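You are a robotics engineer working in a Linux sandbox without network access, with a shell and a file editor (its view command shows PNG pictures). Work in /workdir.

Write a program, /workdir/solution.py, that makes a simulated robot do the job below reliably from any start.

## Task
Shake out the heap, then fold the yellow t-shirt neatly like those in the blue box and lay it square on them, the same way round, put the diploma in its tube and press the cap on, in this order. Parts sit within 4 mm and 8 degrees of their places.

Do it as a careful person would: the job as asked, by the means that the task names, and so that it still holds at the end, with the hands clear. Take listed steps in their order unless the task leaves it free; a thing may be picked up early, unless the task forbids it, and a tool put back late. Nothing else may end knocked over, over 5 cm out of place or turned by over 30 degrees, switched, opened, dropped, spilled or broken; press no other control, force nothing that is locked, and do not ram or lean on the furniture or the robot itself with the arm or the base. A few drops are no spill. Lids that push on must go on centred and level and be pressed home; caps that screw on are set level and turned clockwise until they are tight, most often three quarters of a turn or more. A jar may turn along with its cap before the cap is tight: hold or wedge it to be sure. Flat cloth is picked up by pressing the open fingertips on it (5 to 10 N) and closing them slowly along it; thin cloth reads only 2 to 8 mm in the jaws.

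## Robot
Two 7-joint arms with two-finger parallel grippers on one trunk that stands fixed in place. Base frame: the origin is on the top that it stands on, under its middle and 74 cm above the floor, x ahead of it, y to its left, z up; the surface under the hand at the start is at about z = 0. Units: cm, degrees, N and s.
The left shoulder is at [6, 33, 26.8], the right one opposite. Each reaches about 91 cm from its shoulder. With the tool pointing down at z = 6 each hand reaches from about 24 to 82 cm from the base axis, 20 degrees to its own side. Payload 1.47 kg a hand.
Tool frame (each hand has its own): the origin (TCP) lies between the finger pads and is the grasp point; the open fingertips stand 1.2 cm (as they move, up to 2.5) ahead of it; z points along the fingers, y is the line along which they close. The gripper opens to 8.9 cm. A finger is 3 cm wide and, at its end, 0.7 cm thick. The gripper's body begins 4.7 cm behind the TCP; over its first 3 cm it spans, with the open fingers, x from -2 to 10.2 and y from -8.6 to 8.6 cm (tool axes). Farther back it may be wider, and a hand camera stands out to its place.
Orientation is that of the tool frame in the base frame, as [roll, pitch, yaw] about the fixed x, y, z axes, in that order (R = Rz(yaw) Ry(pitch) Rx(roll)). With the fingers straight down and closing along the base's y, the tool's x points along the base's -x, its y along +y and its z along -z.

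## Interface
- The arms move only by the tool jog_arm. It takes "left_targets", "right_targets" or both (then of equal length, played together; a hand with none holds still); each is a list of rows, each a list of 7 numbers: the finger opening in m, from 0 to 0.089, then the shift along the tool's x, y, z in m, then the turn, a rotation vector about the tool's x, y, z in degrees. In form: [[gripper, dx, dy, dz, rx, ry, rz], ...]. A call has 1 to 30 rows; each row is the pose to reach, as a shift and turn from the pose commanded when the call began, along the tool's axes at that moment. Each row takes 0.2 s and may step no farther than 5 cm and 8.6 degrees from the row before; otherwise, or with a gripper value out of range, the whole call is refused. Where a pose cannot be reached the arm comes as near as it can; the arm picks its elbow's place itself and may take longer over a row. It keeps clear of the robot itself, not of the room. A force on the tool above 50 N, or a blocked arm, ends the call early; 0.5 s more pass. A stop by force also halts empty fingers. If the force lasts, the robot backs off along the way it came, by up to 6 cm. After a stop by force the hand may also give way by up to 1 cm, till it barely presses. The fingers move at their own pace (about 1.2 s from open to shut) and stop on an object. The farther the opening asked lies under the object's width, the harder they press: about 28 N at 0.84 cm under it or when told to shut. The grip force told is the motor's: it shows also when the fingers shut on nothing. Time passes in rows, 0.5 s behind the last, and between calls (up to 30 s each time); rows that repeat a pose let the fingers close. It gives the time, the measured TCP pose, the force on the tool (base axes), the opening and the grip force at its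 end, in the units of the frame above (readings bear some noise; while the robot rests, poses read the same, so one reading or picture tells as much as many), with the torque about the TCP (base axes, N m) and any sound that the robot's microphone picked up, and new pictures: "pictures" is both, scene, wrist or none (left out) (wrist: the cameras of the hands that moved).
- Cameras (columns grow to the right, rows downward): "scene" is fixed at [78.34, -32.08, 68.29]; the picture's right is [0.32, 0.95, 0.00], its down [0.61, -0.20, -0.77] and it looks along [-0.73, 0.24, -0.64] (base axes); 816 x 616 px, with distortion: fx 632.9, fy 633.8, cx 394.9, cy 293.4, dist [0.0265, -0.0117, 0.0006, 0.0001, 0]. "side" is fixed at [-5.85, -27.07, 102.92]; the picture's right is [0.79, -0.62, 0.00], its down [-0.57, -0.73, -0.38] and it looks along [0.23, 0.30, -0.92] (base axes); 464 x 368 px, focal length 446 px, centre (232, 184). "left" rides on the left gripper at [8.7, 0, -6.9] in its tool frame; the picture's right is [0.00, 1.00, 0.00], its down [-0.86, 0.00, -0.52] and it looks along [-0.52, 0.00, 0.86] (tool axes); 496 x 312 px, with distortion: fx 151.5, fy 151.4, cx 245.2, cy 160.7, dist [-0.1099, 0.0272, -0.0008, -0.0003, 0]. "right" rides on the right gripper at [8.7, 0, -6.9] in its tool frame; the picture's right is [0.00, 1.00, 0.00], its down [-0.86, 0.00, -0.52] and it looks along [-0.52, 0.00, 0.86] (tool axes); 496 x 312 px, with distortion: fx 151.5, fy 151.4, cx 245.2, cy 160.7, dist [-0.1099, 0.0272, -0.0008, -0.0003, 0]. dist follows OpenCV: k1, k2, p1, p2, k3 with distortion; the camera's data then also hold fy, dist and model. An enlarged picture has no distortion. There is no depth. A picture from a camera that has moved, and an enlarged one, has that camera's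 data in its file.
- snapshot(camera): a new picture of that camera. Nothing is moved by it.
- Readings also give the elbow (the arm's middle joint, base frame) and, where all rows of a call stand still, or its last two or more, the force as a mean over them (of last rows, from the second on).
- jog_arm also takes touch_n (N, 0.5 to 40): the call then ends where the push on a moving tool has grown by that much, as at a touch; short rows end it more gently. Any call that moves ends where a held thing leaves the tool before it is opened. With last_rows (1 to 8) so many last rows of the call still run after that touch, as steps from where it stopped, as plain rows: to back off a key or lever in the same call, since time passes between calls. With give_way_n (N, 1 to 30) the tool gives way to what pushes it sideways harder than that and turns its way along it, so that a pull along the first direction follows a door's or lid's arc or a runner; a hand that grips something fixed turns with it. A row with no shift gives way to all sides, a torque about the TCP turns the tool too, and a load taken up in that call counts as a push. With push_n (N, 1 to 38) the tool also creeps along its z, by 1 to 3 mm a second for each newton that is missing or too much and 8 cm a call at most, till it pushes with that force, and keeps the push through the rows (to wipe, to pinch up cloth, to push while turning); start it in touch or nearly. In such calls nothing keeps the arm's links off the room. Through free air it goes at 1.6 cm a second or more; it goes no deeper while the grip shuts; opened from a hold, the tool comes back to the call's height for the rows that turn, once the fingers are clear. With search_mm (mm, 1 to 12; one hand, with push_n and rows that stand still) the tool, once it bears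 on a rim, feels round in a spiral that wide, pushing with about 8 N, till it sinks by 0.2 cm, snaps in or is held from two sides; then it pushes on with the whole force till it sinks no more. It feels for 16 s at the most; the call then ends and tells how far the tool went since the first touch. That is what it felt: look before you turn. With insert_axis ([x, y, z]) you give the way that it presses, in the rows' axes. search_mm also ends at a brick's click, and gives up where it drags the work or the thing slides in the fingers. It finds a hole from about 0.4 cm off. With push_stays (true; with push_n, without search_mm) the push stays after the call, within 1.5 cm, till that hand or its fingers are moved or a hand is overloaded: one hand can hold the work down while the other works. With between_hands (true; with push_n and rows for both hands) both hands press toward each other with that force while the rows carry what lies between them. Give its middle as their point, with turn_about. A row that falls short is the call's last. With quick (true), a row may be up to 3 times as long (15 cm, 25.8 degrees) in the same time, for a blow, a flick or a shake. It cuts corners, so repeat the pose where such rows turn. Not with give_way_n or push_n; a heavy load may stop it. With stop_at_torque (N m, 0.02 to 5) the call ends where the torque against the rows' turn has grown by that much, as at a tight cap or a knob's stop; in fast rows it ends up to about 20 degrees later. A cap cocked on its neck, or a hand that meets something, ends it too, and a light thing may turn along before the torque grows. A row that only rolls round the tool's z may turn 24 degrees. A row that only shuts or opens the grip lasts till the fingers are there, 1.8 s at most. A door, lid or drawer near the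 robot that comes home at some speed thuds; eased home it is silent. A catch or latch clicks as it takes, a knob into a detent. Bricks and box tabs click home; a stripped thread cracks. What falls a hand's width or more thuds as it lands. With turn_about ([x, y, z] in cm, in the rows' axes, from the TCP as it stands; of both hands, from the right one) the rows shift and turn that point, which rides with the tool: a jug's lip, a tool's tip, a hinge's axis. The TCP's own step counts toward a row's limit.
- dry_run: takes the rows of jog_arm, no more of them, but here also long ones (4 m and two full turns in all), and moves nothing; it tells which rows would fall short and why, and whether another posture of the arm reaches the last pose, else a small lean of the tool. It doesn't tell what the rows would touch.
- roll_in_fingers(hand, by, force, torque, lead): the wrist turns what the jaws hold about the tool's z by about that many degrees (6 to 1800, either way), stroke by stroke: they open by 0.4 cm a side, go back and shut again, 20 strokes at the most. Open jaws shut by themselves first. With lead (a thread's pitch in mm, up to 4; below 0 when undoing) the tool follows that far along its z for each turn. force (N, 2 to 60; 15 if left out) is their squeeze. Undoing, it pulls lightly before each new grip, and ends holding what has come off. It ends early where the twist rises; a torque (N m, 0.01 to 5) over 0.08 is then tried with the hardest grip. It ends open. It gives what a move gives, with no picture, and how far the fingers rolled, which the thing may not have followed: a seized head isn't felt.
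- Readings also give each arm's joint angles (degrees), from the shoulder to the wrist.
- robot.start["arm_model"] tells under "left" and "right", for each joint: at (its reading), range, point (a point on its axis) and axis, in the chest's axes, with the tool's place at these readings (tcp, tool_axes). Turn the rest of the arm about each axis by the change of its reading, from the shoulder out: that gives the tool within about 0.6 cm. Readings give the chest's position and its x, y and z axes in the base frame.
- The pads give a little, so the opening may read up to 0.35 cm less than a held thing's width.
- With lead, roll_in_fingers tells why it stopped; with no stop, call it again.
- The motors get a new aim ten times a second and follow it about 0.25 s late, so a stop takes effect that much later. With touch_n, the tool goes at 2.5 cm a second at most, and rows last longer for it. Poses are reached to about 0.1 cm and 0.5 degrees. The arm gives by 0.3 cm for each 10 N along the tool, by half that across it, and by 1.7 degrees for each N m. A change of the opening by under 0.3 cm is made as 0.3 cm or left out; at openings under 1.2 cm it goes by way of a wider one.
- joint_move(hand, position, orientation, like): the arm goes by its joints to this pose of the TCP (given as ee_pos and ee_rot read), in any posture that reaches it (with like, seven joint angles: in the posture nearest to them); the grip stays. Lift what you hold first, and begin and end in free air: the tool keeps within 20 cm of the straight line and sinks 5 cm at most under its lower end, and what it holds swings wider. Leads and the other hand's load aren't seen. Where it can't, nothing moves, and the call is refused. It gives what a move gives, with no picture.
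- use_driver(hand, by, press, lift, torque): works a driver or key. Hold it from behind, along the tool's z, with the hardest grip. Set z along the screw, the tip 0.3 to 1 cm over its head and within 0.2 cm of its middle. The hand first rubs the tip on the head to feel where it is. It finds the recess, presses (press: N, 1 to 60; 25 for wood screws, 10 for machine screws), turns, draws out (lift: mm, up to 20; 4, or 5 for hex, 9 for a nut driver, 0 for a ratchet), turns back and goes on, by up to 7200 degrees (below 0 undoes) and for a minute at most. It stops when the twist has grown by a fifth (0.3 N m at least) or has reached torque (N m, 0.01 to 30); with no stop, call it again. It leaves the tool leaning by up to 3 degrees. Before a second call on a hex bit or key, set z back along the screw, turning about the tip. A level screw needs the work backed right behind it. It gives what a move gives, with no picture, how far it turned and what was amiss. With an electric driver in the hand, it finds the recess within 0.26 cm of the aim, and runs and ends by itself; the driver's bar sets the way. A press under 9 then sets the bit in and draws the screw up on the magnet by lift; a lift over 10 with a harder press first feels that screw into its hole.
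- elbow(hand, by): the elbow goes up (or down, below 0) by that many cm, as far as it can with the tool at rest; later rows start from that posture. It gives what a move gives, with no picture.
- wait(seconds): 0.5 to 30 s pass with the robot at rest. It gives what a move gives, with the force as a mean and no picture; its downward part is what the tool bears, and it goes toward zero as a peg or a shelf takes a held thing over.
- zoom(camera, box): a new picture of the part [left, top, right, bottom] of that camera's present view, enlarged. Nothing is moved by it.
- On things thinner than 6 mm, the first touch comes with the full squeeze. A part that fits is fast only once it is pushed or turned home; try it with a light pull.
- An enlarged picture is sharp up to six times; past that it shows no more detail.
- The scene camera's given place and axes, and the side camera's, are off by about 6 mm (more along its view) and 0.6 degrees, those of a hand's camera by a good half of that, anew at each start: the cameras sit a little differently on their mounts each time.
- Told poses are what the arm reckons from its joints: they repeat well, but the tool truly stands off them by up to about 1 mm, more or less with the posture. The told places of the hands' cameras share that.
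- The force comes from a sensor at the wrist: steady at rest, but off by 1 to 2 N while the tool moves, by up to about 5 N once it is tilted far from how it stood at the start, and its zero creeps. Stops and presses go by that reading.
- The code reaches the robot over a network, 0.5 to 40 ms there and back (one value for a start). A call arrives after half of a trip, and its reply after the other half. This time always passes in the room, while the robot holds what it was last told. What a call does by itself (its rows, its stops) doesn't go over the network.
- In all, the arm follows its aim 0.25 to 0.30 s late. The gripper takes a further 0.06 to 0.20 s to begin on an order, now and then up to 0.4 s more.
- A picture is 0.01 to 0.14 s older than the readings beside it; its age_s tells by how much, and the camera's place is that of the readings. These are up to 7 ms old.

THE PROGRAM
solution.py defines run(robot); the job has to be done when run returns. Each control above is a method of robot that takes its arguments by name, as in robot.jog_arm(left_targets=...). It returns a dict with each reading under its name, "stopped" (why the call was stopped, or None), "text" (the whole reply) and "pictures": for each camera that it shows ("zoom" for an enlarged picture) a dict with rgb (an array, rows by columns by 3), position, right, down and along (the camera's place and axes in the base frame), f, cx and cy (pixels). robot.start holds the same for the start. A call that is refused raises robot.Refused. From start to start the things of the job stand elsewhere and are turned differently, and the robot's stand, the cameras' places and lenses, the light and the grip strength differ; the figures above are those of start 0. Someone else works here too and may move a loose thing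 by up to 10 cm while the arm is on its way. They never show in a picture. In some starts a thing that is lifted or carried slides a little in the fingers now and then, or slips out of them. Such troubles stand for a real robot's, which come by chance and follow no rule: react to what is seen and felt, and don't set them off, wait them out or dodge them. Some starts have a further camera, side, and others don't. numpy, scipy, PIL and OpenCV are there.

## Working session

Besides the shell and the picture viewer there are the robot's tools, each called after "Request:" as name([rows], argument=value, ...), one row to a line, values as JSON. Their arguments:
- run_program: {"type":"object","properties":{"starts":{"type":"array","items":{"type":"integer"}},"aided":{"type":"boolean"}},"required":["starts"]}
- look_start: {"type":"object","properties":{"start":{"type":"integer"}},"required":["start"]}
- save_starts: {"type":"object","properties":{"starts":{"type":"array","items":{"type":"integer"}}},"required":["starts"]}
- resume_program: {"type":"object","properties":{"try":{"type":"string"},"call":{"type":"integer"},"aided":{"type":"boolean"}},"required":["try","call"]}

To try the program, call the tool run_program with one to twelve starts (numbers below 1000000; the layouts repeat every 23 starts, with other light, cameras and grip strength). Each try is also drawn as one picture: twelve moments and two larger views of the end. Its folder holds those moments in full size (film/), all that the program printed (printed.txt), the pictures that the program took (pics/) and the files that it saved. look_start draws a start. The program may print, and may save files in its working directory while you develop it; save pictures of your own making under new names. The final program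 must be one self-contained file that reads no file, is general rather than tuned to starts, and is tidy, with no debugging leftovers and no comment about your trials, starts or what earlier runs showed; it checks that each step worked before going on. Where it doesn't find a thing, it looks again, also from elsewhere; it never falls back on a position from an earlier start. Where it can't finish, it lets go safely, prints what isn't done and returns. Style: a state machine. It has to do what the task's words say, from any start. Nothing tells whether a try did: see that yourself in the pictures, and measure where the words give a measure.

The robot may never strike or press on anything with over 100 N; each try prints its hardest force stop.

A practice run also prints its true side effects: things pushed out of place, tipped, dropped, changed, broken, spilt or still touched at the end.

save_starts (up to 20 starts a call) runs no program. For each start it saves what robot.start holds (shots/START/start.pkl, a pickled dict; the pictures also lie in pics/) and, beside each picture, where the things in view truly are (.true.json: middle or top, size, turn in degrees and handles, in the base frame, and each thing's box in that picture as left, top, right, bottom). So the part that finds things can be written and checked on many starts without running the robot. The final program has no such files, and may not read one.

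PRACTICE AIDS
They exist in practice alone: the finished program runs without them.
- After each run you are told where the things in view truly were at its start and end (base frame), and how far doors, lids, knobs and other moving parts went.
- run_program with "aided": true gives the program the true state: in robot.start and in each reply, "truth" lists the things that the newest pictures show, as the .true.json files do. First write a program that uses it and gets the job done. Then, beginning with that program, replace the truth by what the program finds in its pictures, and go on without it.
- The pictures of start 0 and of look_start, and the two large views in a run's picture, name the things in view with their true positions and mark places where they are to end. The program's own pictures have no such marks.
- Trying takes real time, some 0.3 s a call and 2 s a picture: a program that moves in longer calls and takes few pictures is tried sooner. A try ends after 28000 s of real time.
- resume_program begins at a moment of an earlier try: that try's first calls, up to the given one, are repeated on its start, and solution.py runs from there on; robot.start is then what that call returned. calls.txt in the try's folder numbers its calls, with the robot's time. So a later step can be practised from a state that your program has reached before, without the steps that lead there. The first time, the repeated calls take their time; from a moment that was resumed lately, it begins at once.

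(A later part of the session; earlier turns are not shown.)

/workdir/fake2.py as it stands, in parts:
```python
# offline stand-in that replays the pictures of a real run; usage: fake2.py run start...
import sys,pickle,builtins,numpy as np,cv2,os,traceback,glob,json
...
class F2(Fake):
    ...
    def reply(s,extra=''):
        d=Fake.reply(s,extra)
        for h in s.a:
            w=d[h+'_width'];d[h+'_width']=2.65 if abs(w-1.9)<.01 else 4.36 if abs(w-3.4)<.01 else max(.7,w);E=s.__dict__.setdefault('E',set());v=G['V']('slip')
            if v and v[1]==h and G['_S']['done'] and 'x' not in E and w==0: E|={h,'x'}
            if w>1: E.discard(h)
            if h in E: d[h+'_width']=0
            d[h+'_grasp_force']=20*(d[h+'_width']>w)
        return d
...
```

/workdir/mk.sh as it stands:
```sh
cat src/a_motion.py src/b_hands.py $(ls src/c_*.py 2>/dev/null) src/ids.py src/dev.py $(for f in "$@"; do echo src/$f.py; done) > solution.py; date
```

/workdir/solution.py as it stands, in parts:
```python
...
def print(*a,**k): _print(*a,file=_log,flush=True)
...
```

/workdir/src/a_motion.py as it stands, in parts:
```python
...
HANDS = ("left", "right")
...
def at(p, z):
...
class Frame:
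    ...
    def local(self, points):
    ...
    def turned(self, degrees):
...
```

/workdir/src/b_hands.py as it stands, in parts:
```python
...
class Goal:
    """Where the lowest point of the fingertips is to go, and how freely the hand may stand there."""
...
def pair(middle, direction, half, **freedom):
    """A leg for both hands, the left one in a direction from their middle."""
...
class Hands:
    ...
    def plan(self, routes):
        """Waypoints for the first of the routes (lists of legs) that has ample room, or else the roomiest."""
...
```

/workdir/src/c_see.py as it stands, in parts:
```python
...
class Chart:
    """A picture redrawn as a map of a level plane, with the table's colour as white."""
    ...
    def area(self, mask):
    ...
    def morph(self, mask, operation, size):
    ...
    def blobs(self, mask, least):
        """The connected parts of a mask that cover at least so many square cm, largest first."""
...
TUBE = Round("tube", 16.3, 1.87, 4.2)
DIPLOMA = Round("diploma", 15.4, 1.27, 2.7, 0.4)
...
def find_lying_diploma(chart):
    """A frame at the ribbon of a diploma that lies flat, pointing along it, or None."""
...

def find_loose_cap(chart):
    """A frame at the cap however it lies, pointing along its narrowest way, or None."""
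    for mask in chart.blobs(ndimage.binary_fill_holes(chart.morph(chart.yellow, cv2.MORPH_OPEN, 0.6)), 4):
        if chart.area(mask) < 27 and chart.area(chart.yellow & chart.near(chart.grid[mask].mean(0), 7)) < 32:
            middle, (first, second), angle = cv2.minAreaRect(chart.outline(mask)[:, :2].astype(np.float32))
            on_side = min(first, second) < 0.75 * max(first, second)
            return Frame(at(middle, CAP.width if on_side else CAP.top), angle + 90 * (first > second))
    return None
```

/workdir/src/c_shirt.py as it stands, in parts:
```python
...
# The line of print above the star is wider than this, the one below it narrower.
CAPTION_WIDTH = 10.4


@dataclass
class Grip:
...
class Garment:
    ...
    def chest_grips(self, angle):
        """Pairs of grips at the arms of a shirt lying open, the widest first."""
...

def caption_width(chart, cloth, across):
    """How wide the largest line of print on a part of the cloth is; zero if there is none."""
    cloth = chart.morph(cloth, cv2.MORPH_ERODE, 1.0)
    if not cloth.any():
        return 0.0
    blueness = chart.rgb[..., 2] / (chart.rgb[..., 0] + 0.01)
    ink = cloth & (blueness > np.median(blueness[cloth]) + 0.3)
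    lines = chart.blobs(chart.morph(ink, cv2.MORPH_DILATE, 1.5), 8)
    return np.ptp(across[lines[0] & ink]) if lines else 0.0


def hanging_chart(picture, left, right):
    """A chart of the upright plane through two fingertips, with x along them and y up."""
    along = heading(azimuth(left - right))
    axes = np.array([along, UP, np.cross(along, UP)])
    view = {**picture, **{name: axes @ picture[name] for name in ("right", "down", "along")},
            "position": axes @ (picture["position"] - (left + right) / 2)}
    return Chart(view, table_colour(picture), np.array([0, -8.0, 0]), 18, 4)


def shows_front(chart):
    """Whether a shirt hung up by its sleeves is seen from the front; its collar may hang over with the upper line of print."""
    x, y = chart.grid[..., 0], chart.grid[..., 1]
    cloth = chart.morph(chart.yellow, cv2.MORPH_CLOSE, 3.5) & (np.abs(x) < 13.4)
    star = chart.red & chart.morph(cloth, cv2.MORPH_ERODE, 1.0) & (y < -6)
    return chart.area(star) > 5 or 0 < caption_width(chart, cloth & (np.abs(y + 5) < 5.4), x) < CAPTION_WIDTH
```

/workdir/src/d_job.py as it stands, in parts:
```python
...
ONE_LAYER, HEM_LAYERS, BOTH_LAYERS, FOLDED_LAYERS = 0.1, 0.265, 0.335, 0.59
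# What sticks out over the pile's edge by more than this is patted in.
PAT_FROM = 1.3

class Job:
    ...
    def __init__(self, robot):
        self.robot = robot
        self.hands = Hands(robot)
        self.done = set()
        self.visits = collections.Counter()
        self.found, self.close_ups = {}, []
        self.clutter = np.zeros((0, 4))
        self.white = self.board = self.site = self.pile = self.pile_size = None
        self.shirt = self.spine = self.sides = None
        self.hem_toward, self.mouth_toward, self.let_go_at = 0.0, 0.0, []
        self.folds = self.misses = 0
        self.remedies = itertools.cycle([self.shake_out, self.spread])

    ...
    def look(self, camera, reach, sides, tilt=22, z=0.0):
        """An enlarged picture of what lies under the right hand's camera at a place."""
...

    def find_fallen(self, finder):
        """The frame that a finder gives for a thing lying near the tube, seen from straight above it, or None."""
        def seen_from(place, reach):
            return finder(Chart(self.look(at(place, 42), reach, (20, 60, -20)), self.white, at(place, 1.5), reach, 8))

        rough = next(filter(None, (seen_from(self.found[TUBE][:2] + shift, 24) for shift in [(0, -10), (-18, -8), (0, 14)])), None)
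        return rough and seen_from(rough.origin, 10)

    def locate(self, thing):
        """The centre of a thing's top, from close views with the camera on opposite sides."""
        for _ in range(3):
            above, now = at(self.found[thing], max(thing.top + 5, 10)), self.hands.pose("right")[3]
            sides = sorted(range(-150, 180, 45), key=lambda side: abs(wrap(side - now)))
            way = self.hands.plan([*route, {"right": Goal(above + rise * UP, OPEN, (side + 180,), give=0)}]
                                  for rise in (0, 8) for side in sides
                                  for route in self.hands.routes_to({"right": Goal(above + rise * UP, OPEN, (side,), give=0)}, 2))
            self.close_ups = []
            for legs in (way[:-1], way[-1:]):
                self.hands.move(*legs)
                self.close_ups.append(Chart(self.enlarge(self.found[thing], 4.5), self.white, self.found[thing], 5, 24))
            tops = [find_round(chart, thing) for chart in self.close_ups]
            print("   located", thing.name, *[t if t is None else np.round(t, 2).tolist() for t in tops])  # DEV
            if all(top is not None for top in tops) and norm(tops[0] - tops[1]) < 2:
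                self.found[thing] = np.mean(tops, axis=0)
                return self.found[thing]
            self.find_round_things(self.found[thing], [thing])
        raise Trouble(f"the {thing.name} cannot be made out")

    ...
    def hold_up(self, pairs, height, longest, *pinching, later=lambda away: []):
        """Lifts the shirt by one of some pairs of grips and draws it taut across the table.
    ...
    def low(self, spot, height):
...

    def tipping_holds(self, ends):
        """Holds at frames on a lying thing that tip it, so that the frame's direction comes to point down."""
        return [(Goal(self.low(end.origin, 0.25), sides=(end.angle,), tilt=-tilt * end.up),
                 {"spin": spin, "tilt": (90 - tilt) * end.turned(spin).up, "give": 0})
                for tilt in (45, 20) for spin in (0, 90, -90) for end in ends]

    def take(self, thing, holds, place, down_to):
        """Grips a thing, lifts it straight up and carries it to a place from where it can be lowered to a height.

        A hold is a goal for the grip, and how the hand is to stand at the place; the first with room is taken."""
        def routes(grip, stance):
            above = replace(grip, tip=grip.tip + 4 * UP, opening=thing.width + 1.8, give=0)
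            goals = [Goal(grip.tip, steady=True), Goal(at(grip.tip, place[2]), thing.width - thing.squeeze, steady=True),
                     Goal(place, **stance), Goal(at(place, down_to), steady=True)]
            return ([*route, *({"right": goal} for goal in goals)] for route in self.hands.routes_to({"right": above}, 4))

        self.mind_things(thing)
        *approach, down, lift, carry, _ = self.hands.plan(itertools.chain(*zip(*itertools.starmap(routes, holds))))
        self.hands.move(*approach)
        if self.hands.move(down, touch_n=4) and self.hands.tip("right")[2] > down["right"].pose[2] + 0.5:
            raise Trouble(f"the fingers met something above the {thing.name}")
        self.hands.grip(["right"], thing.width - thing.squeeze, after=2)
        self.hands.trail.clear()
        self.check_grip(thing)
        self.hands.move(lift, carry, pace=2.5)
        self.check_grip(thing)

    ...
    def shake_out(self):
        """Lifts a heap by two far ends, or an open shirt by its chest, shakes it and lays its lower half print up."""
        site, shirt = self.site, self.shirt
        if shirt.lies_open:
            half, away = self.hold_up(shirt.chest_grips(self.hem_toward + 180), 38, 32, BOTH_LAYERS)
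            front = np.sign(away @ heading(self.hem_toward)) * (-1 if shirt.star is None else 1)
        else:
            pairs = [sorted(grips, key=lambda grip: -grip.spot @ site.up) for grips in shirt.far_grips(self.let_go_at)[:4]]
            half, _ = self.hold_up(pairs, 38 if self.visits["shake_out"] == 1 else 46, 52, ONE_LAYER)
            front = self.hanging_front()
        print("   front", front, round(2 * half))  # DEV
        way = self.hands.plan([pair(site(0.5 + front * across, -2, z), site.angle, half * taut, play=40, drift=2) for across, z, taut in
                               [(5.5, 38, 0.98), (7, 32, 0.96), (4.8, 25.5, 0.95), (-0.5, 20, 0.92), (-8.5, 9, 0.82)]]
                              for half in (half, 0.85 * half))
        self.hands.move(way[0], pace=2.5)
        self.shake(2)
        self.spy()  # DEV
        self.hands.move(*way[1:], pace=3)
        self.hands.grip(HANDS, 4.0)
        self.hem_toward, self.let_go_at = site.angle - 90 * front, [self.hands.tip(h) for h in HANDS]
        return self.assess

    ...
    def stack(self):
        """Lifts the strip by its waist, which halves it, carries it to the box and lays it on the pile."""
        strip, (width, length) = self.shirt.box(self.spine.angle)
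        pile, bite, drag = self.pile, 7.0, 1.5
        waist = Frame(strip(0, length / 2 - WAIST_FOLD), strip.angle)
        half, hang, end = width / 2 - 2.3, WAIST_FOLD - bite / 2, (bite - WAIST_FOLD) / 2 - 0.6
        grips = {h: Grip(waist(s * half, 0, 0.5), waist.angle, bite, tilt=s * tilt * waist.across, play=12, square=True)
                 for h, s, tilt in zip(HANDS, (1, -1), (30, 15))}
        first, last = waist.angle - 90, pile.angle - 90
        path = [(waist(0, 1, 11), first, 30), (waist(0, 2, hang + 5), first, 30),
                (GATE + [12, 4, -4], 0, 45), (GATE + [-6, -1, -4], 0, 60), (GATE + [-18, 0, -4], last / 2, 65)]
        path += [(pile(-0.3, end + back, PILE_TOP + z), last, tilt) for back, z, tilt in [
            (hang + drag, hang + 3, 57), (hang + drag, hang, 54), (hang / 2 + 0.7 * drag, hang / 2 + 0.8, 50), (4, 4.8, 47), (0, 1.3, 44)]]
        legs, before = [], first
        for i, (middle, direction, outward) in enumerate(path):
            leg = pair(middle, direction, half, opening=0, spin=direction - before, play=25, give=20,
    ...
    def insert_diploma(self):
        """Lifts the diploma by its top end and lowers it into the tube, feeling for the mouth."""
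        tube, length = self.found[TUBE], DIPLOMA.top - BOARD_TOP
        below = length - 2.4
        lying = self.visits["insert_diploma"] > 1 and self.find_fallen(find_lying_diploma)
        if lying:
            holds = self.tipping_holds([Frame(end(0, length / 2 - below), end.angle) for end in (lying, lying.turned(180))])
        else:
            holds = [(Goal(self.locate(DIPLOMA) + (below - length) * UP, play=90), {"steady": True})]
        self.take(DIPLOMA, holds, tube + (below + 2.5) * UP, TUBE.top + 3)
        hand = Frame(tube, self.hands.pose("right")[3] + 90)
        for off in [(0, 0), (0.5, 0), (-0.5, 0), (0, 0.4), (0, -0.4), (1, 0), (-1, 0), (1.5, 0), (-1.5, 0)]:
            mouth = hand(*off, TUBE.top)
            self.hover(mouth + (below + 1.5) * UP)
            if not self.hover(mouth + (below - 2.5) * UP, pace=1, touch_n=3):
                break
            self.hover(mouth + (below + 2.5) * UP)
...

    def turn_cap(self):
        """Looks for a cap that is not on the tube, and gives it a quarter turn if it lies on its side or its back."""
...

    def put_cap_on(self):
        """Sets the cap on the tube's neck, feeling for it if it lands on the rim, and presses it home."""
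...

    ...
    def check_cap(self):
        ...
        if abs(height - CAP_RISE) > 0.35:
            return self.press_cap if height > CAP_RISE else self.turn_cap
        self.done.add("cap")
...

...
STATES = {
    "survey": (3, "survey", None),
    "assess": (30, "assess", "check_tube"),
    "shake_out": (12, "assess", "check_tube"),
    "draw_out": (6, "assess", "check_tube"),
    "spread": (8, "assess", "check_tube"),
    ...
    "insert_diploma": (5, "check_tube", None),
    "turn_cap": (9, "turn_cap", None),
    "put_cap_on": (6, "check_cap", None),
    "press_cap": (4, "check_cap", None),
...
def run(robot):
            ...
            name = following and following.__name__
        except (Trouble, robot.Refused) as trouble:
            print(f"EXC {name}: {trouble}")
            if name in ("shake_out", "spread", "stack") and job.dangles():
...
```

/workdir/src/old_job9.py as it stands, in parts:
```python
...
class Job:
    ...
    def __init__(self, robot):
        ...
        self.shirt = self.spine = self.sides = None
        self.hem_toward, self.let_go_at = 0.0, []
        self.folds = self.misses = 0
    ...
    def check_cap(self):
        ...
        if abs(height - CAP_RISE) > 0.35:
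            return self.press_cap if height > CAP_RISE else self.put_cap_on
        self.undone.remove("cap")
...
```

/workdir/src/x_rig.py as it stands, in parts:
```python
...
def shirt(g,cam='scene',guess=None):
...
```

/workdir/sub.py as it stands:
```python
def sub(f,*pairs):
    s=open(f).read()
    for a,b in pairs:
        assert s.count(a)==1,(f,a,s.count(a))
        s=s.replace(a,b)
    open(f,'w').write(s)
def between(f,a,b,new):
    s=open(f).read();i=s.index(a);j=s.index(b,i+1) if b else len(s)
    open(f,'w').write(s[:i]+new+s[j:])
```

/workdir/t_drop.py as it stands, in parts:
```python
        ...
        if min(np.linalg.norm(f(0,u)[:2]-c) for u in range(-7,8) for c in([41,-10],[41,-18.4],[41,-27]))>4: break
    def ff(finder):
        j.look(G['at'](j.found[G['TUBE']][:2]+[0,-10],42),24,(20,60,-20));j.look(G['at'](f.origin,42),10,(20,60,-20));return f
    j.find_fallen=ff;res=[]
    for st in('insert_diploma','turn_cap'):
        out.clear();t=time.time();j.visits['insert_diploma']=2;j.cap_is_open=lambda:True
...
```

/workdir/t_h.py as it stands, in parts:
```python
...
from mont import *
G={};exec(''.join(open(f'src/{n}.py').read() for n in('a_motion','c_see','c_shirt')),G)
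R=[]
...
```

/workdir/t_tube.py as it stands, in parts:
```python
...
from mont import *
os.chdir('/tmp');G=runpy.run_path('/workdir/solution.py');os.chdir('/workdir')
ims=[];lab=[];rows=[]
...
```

```bash
cd /workdir; cat > /tmp/e.py <<'E'
from sub import *
J='src/d_job.py'
between('src/c_shirt.py','def shows_front',None,'''def shows_front(chart):
    """Whether a shirt hung up by its sleeves is seen from the front.

    From behind, its collar may hang over: then the wide line of print shows, with dark seams under it."""
    x, y = chart.grid[..., 0], chart.grid[..., 1]
    cloth = chart.morph(chart.yellow, cv2.MORPH_CLOSE, 3.5) & (np.abs(x) < 13.4)
    if chart.area(chart.red & chart.morph(cloth, cv2.MORPH_ERODE, 1.0) & (y < -6)) > 5:
        return True
    width = caption_width(chart, cloth & (np.abs(y + 5) < 5.4), x)
    if not width:
        return False
    bare = chart.morph(chart.yellow & ~ink(chart, cloth, 0.12), cv2.MORPH_ERODE, 1.5) & (np.abs(x) < 8) & (np.abs(y + 10) < 4.5)
    seams = ndimage.black_tophat(np.log(chart.rgb[..., 0] + 0.02), 7)[bare]
    return width + 40 * (np.percentile(np.r_[seams, SEAM_SHADE], 97) - SEAM_SHADE) < CAPTION_WIDTH
''')
between('src/c_shirt.py','def caption_width','def hanging_chart','''def ink(chart, cloth, least):
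    """The part of the cloth that is so much bluer than most of it."""
    blueness = chart.rgb[..., 2] / (chart.rgb[..., 0] + 0.01)
    return cloth & (blueness > np.median(blueness[cloth]) + least)


def caption_width(chart, cloth, across):
    """How wide the largest line of print on a part of the cloth is; zero if there is none."""
    cloth = chart.morph(cloth, cv2.MORPH_ERODE, 1.0)
    if not cloth.any():
        return 0.0
    letters = ink(chart, cloth, 0.3)
    lines = chart.blobs(chart.morph(letters, cv2.MORPH_DILATE, 1.5), 8)
    return np.ptp(across[lines[0] & letters]) if lines else 0.0


''')
sub('src/c_shirt.py',('CAPTION_WIDTH = 10.4\n','CAPTION_WIDTH = 10.4\n# Its seams are darker than the cloth beside them by more than this share, its weave by less.\nSEAM_SHADE = 0.1\n'))
between('src/c_see.py','\n\ndef find_loose_cap',None,'')
between(J,'    def turn_cap','    def put_cap_on','')
between(J,'    def find_fallen','    def locate','''    def find_fallen_diploma(self):
        """A frame along the diploma if it lies near the tube, as seen from straight above it, or None."""
        def seen_from(place, reach):
            return find_lying_diploma(Chart(self.look(at(place, 42), reach, (20, 60, -20)), self.white, at(place, 1.5), reach, 8))

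        rough = next(filter(None, (seen_from(self.found[TUBE][:2] + shift, 24) for shift in [(0, -10), (-18, -8), (0, 14)])), None)
        return rough and seen_from(rough.origin, 10)

''')
between(J,'    def tipping_holds','    def take','''    def tipping_holds(self, ends):
        """Holds at the ends of the lying diploma that tip it upright; the other end may rest on the rim of its socket."""
        for tilt, spin, end in itertools.product((45, 20), (0, 90, -90), ends):
            aside, along = end.local(self.found[DIPLOMA])
            slope = 8 * np.sign(along - 5) * (abs(aside) < 2.5 and -3 < along < 14)
            yield (Goal(self.low(end.origin, 0.25 + 2 * (slope < 0)), sides=(end.angle,), tilt=-tilt * end.up),
                   {"spin": spin, "tilt": (90 + slope - tilt) * end.turned(spin).up, "give": 0})

''')
sub(J,('PAT_FROM = 1.3','PAT_FROM = 2.3'),
('self.hem_toward, self.mouth_toward, self.let_go_at = 0.0, 0.0, []','self.hem_toward, self.let_go_at = 0.0, []'),
('cycle([self.shake_out, self.spread])','cycle([self.shake_out, self.shake_out, self.spread])'),
('self.find_fallen(find_lying_diploma)','self.find_fallen_diploma()'),
('else self.turn_cap','else self.put_cap_on'),
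('    "turn_cap": (9, "turn_cap", None),\n',''),
('''        way = self.hands.plan([pair(site(0.5 + front * across, -2, z), site.angle, half * taut, play=40, drift=2) for across, z, taut in
                               [(5.5, 38, 0.98), (7, 32, 0.96), (4.8, 25.5, 0.95), (-0.5, 20, 0.92), (-8.5, 9, 0.82)]]
                              for half in (half, 0.85 * half))
''','''        path = [(5.5, hang + 10, 0.98), (7, hang + 4, 0.96), (4.8, hang - 2.5, 0.95), (-0.5, hang - 8, 0.92), (-8.5, hang - 19, 0.82)]
        way = self.hands.plan([pair(site(0.5 + front * across, -2, z), site.angle, half * taut, play=40, drift=2)
                               for across, z, taut in path] for half in (half, 0.85 * half))
'''),
('''        site, shirt = self.site, self.shirt
        if shirt.lies_open:
            half, away = self.hold_up(shirt.chest_grips(self.hem_toward + 180), 38, 32, BOTH_LAYERS)''',
'''        site, shirt = self.site, self.shirt
        hang = 33 if shirt.lies_open else 28
        if shirt.lies_open:
            half, away = self.hold_up(shirt.chest_grips(self.hem_toward + 180), 42, 32, BOTH_LAYERS)'''),
('''tilt=s * tilt * waist.across, play=12, square=True)
                 for h, s, tilt in zip(HANDS, (1, -1), (30, 15))}''','''tilt=tilt * waist.across, play=12, square=True)
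                 for h, s, tilt in zip(HANDS, (1, -1), (24, 10))}'''))
E
python - < /tmp/e.py && sh mk.sh d_job dev2; export OMP_NUM_THREADS=1 OPENBLAS_NUM_THREADS=1; (python t_st.py 024:26 021:39 022:46 021:38 022:49 021:45 021:36 024:38 022:60 022:68 024:20 024:22 024:23 024:25 024:32 024:35 > /tmp/a.txt 2>&1 & python t_st.py 024:37 024:39 022:47 022:48 022:50 022:51 022:52 022:53 022:58 022:67 021:34 021:37 021:40 021:41 021:42 021:43 > /tmp/b.txt 2>&1; wait); cat /tmp/a.txt /tmp/b.txt
```

```text
024:26 l:[29.6,-3.4,1.4] [10,12,2] r:[18.8,-4.3,1.3] [190,-6,-1] <0 2.6> <0 2.0> <0 2.5> <1 2.5> <0 2.5> <1 2.5> <0 3.3> 2
021:39 l:[30.5,-3.5,1.4] [6,12,1] r:[19.4,-4.7,1.3] [192,-6,-1] <0 2.6> <0 2.2> <0 2.3> <1 2.3> <0 2.3> <1 2.3> <0 3.3> 2
022:46 l:[29.5,-6.5,1.4] [16,12,3] r:[17.7,-7.0,1.2] [183,-5,0] <0 2.6> <1 1.6> <0 1.6> <1 1.6> <0 1.9> <1 1.9> <0 2.7> 13
021:38 l:[29.1,-3.3,1.6] [8,19,3] r:[16.9,-3.8,1.3] [191,6,1] <0 2.6> <0 2.1> <0 2.1> <1 2.1> <0 2.3> <1 2.3> <0 2.9> 4
022:49 l:[29.1,-3.4,1.4] [5,12,1] r:[17.3,-4.5,1.1] [191,-1,0] <0 2.6> <0 2.1> <0 2.3> <1 2.3> <0 2.3> <1 2.3> <0 2.7> 2
021:45 l:[30.9,-2.2,1.6] [10,17,3] r:[19.0,-3.0,1.2] [184,4,0] <0 2.6> <0 2.0> <0 2.4> <1 2.4> <0 2.6> <1 2.6> <1 2.0> 5
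021:36 l:[28.6,-4.1,1.6] [9,19,3] r:[17.5,-4.7,1.1] [189,0,0] <0 2.6> <0 2.1> <0 2.1> <1 2.1> <0 2.7> <1 2.7> <0 2.3> 4
024:38 l:[31.0,-4.1,1.3] [7,9,1] r:[19.8,-4.4,1.4] [187,-11,-1] <0 2.6> <0 1.9> <0 2.1> <1 2.1> <0 2.1> <1 2.1> <0 2.9> 4
022:60 l:[31.8,-2.9,1.3] [8,9,1] r:[20.8,-3.5,1.4] [187,-10,-1] <0 2.6> <0 2.1> <0 2.8> <1 2.8> <0 2.8> <1 2.8> <0 2.8> 3
022:68 l:[31.3,-3.8,1.3] [8,6,1] r:[19.4,-4.3,1.3] [189,-9,-1] <0 2.6> <0 2.0> <0 2.0> <1 2.0> <0 2.2> <1 2.2> <2 1.8> 7
024:20 l:[28.1,-3.2,1.7] [10,24,4] r:[16.9,-3.6,1.3] [190,9,1] <0 2.6> <0 2.0> <0 2.4> <1 2.4> <0 2.4> <1 2.4> <0 3.0> 3
024:22 l:[27.9,-2.8,1.8] [9,28,4] r:[16.6,-3.5,1.4] [190,10,2] <0 2.6> <0 2.1> <0 2.1> <1 2.1> <0 2.4> <1 2.4> <1 2.0> 5
024:23 l:[28.7,-1.8,1.8] [8,26,4] r:[16.4,-2.6,1.5] [191,14,3] <0 2.6> <1 1.6> <0 1.6> <1 1.6> <0 2.0> <1 2.0> <0 3.1> 14
024:25 l:[27.9,-2.4,1.8] [10,26,4] r:[15.6,-2.9,1.5] [175,17,-1] <0 2.6> <0 2.0> <0 2.5> <1 2.5> <0 2.6> <1 2.6> <0 2.8> 4
024:32 l:[30.0,-3.0,1.6] [7,18,2] r:[18.5,-3.6,1.1] [190,1,0] <0 2.6> <0 2.3> <0 2.4> <1 2.4> <0 2.5> <1 2.5> <0 2.9> 5
024:35 l:[28.9,-3.4,1.6] [10,20,4] r:[17.9,-4.2,1.1] [190,1,0] <0 2.6> <0 2.2> <0 2.7> <1 2.7> <0 2.7> <1 2.7> <0 3.2> 3
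024:37 l:[28.1,-2.9,1.7] [10,24,4] r:[16.5,-3.7,1.4] [190,10,2] <0 2.6> <0 2.1> <0 2.4> <1 2.4> <0 2.4> <1 2.4> <0 2.9> 2
024:39 l:[30.0,-2.4,1.7] [9,23,4] r:[18.5,-2.6,1.3] [184,7,0] <0 2.6> <0 2.0> <0 2.4> <1 2.4> <0 2.5> <1 2.5> <0 3.2> 4
022:47 l:[30.5,-2.8,1.5] [4,14,1] r:[19.2,-3.5,1.2] [191,-5,-1] <0 2.6> <0 1.8> <0 1.9> <1 1.9> <0 2.2> <1 2.2> <0 3.2> 6
022:48 l:[29.2,-3.6,1.5] [7,15,2] r:[17.9,-4.2,1.2] [191,-3,0] <0 2.6> <0 2.1> <0 2.3> <1 2.3> <0 2.6> <1 2.6> <0 2.8> 3
022:50 l:[28.8,-2.4,1.7] [9,25,4] r:[17.9,-3.1,1.3] [184,7,0] <0 2.6> <0 2.1> <0 2.1> <1 2.1> <0 2.3> <1 2.3> <0 3.1> 3
022:51 l:[28.6,-2.9,1.7] [7,24,3] r:[17.0,-3.0,1.4] [193,10,2] <0 2.6> <0 2.1> <0 2.4> <1 2.4> <0 2.4> <1 2.4> <0 2.7> 2
022:52 l:[27.7,-3.2,1.7] [9,24,4] r:[15.7,-3.8,1.4] [195,9,3] <0 2.6> <0 2.1> <0 2.6> <1 2.6> <0 2.7> <1 2.7> <0 3.2> 2
022:53 l:[30.2,-2.7,1.6] [9,20,3] r:[18.7,-3.5,1.2] [184,5,0] <0 2.6> <0 2.1> <0 2.2> <1 2.2> <0 2.4> <1 2.4> <0 2.7> 3
022:58 l:[29.9,-2.0,1.7] [9,24,4] r:[18.1,-2.6,1.4] [183,10,1] <0 2.6> <0 2.2> <0 2.4> <1 2.4> <0 2.4> <1 2.4> <0 3.1> 2
022:67 l:[28.6,-3.0,1.7] [10,21,4] r:[16.6,-3.9,1.3] [192,7,2] <0 2.6> <0 2.3> <0 2.1> <1 2.1> <0 2.5> <1 2.5> <0 2.1> 3
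021:34 l:[30.0,-2.8,1.6] [10,20,3] r:[18.5,-3.5,1.2] [183,5,0] <0 2.6> <0 2.1> <0 2.6> <1 2.6> <0 2.6> <1 2.6> <0 2.8> 3
021:37 l:[27.8,-3.3,1.7] [10,24,4] r:[16.0,-4.1,1.4] [190,10,2] <0 2.6> <0 2.3> <0 2.4> <1 2.4> <0 2.4> <1 2.4> <0 2.9> 2
021:40 l:[30.9,-1.3,1.7] [7,22,3] r:[18.9,-1.4,1.3] [181,7,0] <0 2.6> <0 2.1> <0 2.7> <1 2.7> <0 2.7> <1 2.7> <0 3.1> 3
021:41 l:[28.7,-1.2,1.7] [5,24,2] r:[16.6,-2.3,1.4] [197,9,3] <0 2.6> <0 2.2> <0 2.3> <1 2.3> <0 2.3> <1 2.3> <0 3.1> 2
021:42 l:[30.3,-3.2,1.5] [5,14,1] r:[18.5,-3.5,1.1] [190,0,0] <0 2.6> <0 2.2> <0 2.2> <1 2.2> <0 2.5> <1 2.5> <0 3.1> 4
021:43 l:[29.3,-0.1,2.0] [3,35,2] r:[16.9,-0.8,1.6] [183,21,1] <0 2.6> <0 2.5> <0 2.5> <1 2.5> <0 2.7> <1 2.7> <0 3.2> 2
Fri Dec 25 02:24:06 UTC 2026
```

```bash
cd /workdir; cat > src/head.txt <<'E'
"""Shakes out and folds the yellow t-shirt, lays it on the pile, puts the diploma in its tube and caps the tube.

The job is a state machine (see Job and STATES):

    survey -> assess <-> shake_out, draw_out, spread, fold_far_side, fold_near_side
              assess  -> measure_pile -> stack -> check_stack <-> pat_in
                         check_stack -> check_tube <-> insert_diploma
                         check_tube -> put_cap_on <-> press_cap, check_cap

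Places are in the base frame, lengths in cm, angles in degrees and forces in N.
"""
E
cat > mkclean.py <<'E'
s=open('src/head.txt').read()+''.join(open(f'src/{n}.py').read() for n in('a_motion','b_hands','c_see','c_shirt','d_job'))
s=''.join(l for l in s.splitlines(True) if not l.rstrip().endswith('# DEV')).replace('f"EXC {name}','f"{name}')
open('solution.py','w').write(s);compile(s,'solution.py','exec');print(s.count('\n'),'lines',len(s),'bytes')
E
cat > /tmp/e.py <<'E'
from sub import *
sub('src/d_job.py',('''        except (Trouble, robot.Refused) as trouble:
            print(f"EXC''','''        except (Trouble, ValueError, robot.Refused) as trouble:
            print(f"EXC'''))
sub('fake2.py',("v=G['V']('slip')","v='V' in G and G['V']('slip')"))
E
python - < /tmp/e.py; python mkclean.py; awk 'length>128{print length": "NR}' solution.py | tr '\n' ' '; python -m pyflakes solution.py 2>&1 | head; python - <<'E'
import ast,re,collections
s=open('/workdir/solution.py').read();t=ast.parse(s)
names=[n.name for n in ast.walk(t) if isinstance(n,(ast.FunctionDef,ast.ClassDef))]+re.findall(r'\b[A-Z][A-Z_]{2,}\b',s)+re.findall(r'self\.(\w+)',s)
print([n for n in set(names) if len(re.findall(r'\b'+n+r'\b',s))<2])
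E
sed -i 's/^  f2=.*/  f2=G["shows_front"](c)/' t_h.py; python t_h.py | sed 's/ s0//g; s/ f0\.[0-9]*//g'; export OMP_NUM_THREADS=1 OPENBLAS_NUM_THREADS=1; python fake2.py 022 48 49 46; python fake2.py 024 33 2>&1 | tail -5
```

```text
1562 lines 83392 bytes
130: 419 133: 447 134: 583 134: 840 130: 889 130: 966 130: 1052 131: 1054 130: 1064 129: 1169 132: 1201 134: 1304 130: 1365 139: 1393 136: 1425 
python3.13: No module named pyflakes
['BORDER_REPLICATE', 'MORPH_ELLIPSE', '__call__', 'CHAIN_APPROX_NONE', 'INTER_LINEAR', 'run', 'TCP', 'RETR_EXTERNAL']
016:14 f-1.000 w0.0 r0.0 | 022:46 f-1.000 w0.0 r0.0 | 022:67 f-1.000 w0.0 r0.0 | 021:44 w3.8 r1.0 | 020:2 w8.8 r1.0 | 021:40 w9.5 r1.0 | 019:31 w8.5 r1.0 | 016:10 w8.2 r1.0 | 019:27 w9.2 r1.0 | 016:11 w9.0 r1.0 | 020:10 w9.0 r1.0 | 022:58 w9.0 r1.0 | 024:22 w9.5 r1.0 | 022:60 w9.0 r1.0 | 019:25 w9.2 r1.0 | 019:22 w9.8 r1.0 | 024:25 w9.0 r1.0 | 021:36 w10.0 r1.0 | 016:1 w9.0 r1.0 | 016:18 w8.8 r1.0 | 019:26 w8.8 r1.0 | 020:8 w9.5 r1.0 | 024:26 w8.8 r1.0 | 022:49 w10.0 r1.0 | 021:42 w9.0 r1.0 | 020:1 w9.0 r1.0 | 024:39 w9.2 r1.0 | 021:35 w9.8 r1.0 | 020:9 w9.0 r1.0 | 020:12 w9.0 r1.0 | 020:6 w8.5 r1.0 | 024:35 w9.8 r1.0 | 021:39 w9.8 r1.0 | 019:29 w8.8 r1.0 | 016:17 w9.2 r1.0 | 022:51 w9.2 r1.0 | 021:45 w9.0 r1.0 | 019:24 w8.8 r1.0 | 022:47 w9.8 r1.0 | 022:52 w0.0 r0.0 | 019:32 w11.0 r0.0 | 024:32 w10.8 r0.0 | 020:3 w10.8 r0.0 | 016:3 w11.2 r0.0 | 016:21 w11.5 r0.0 | 021:34 w11.8 r0.0 | 024:37 w12.2 r0.0 | 024:33 w11.2 r0.0 | 024:20 w11.5 r0.0 | 022:48 w11.5 r0.0 | 019:33 w12.2 r0.0 | 024:21 w9.5 r0.0 | 021:43 w11.2 r0.0 | 022:68 w11.8 r0.0 | 021:37 w10.5 r0.0 | 016:20 w11.0 r0.0 | 016:4 w11.8 r0.0 | 020:0 w12.2 r0.0 | 021:38 w12.2 r0.0 | 020:4 w12.0 r0.0 | 020:7 w12.0 r0.0 | 024:23 w12.0 r0.0 | 019:23 w12.0 r0.0 | 022:53 w12.2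 r0.0 | 022:50 w12.0 r0.0 | 019:28 w12.0 r0.0 | 016:7 w12.2 r0.0 | 021:41 w13.5 r0.0 | 020:5 w12.0 r0.0 | 019:30 w12.5 r0.0 | 016:15 w13.2 r0.0 | 024:38 w12.5 r0.0 | --- 48
--- 49
--- 46
Not done: the t-shirt is not folded neatly on the pile
--- 33
```

```bash
cd /workdir; sh ft.sh 024 "33" "21 26"; sed -i "s/for st in('insert_diploma','turn_cap')/for st in('insert_diploma',)/; s/def ff(finder)/def ff()/; s/j.find_fallen=ff/j.find_fallen_diploma=ff/; s/^    def ff/    if n<3: f=G['Frame'](np.array([41,-25.5,1.5]),[84,89,97][n])\n    def ff/" t_drop.py; OMP_NUM_THREADS=1 python t_drop.py 1; python mkclean.py
```

```text
33 272.7|24 el 8 263:put_cap_onright=-0.1 266:pressright=-0.1
21 319.0|30 el 7 154:pinch<1 1.6> EXC RuntimeError('DEV time limit') [('_keep', 1635)]
26 230.4|44 el 7 221:put_cap_onright=-0.1 224:pressright=-0.1
[41.0, -26.0, 2.0, 84.0] <2 2.6> 0 |
[41.0, -26.0, 2.0, 89.0] <2 2.5> 0 |
[41.0, -26.0, 2.0, 97.0] <2 2.4> 0 |
[26.0, -8.0, 2.0, 97.0] <7 1.4> !!right=0.9 1 |
[34.0, -7.0, 2.0, 55.0] <7 1.2> !!right=-0.1 !!right=-2.3 !!right=-2.3 !!right=-2.1 1 |
[31.0, -25.0, 2.0, 135.0] <13 2.4> 2 |
[52.0, -9.0, 2.0, 97.0] <2 2.1> 0 |
[26.0, -16.0, 2.0, 83.0] <13 2.2> 1 |
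[27.0, -12.0, 2.0, 153.0] <7 2.8> !!right=0.9 2 |
[29.0, -6.0, 2.0, 123.0] <4 1.0> 1 |
1562 lines 83392 bytes
```

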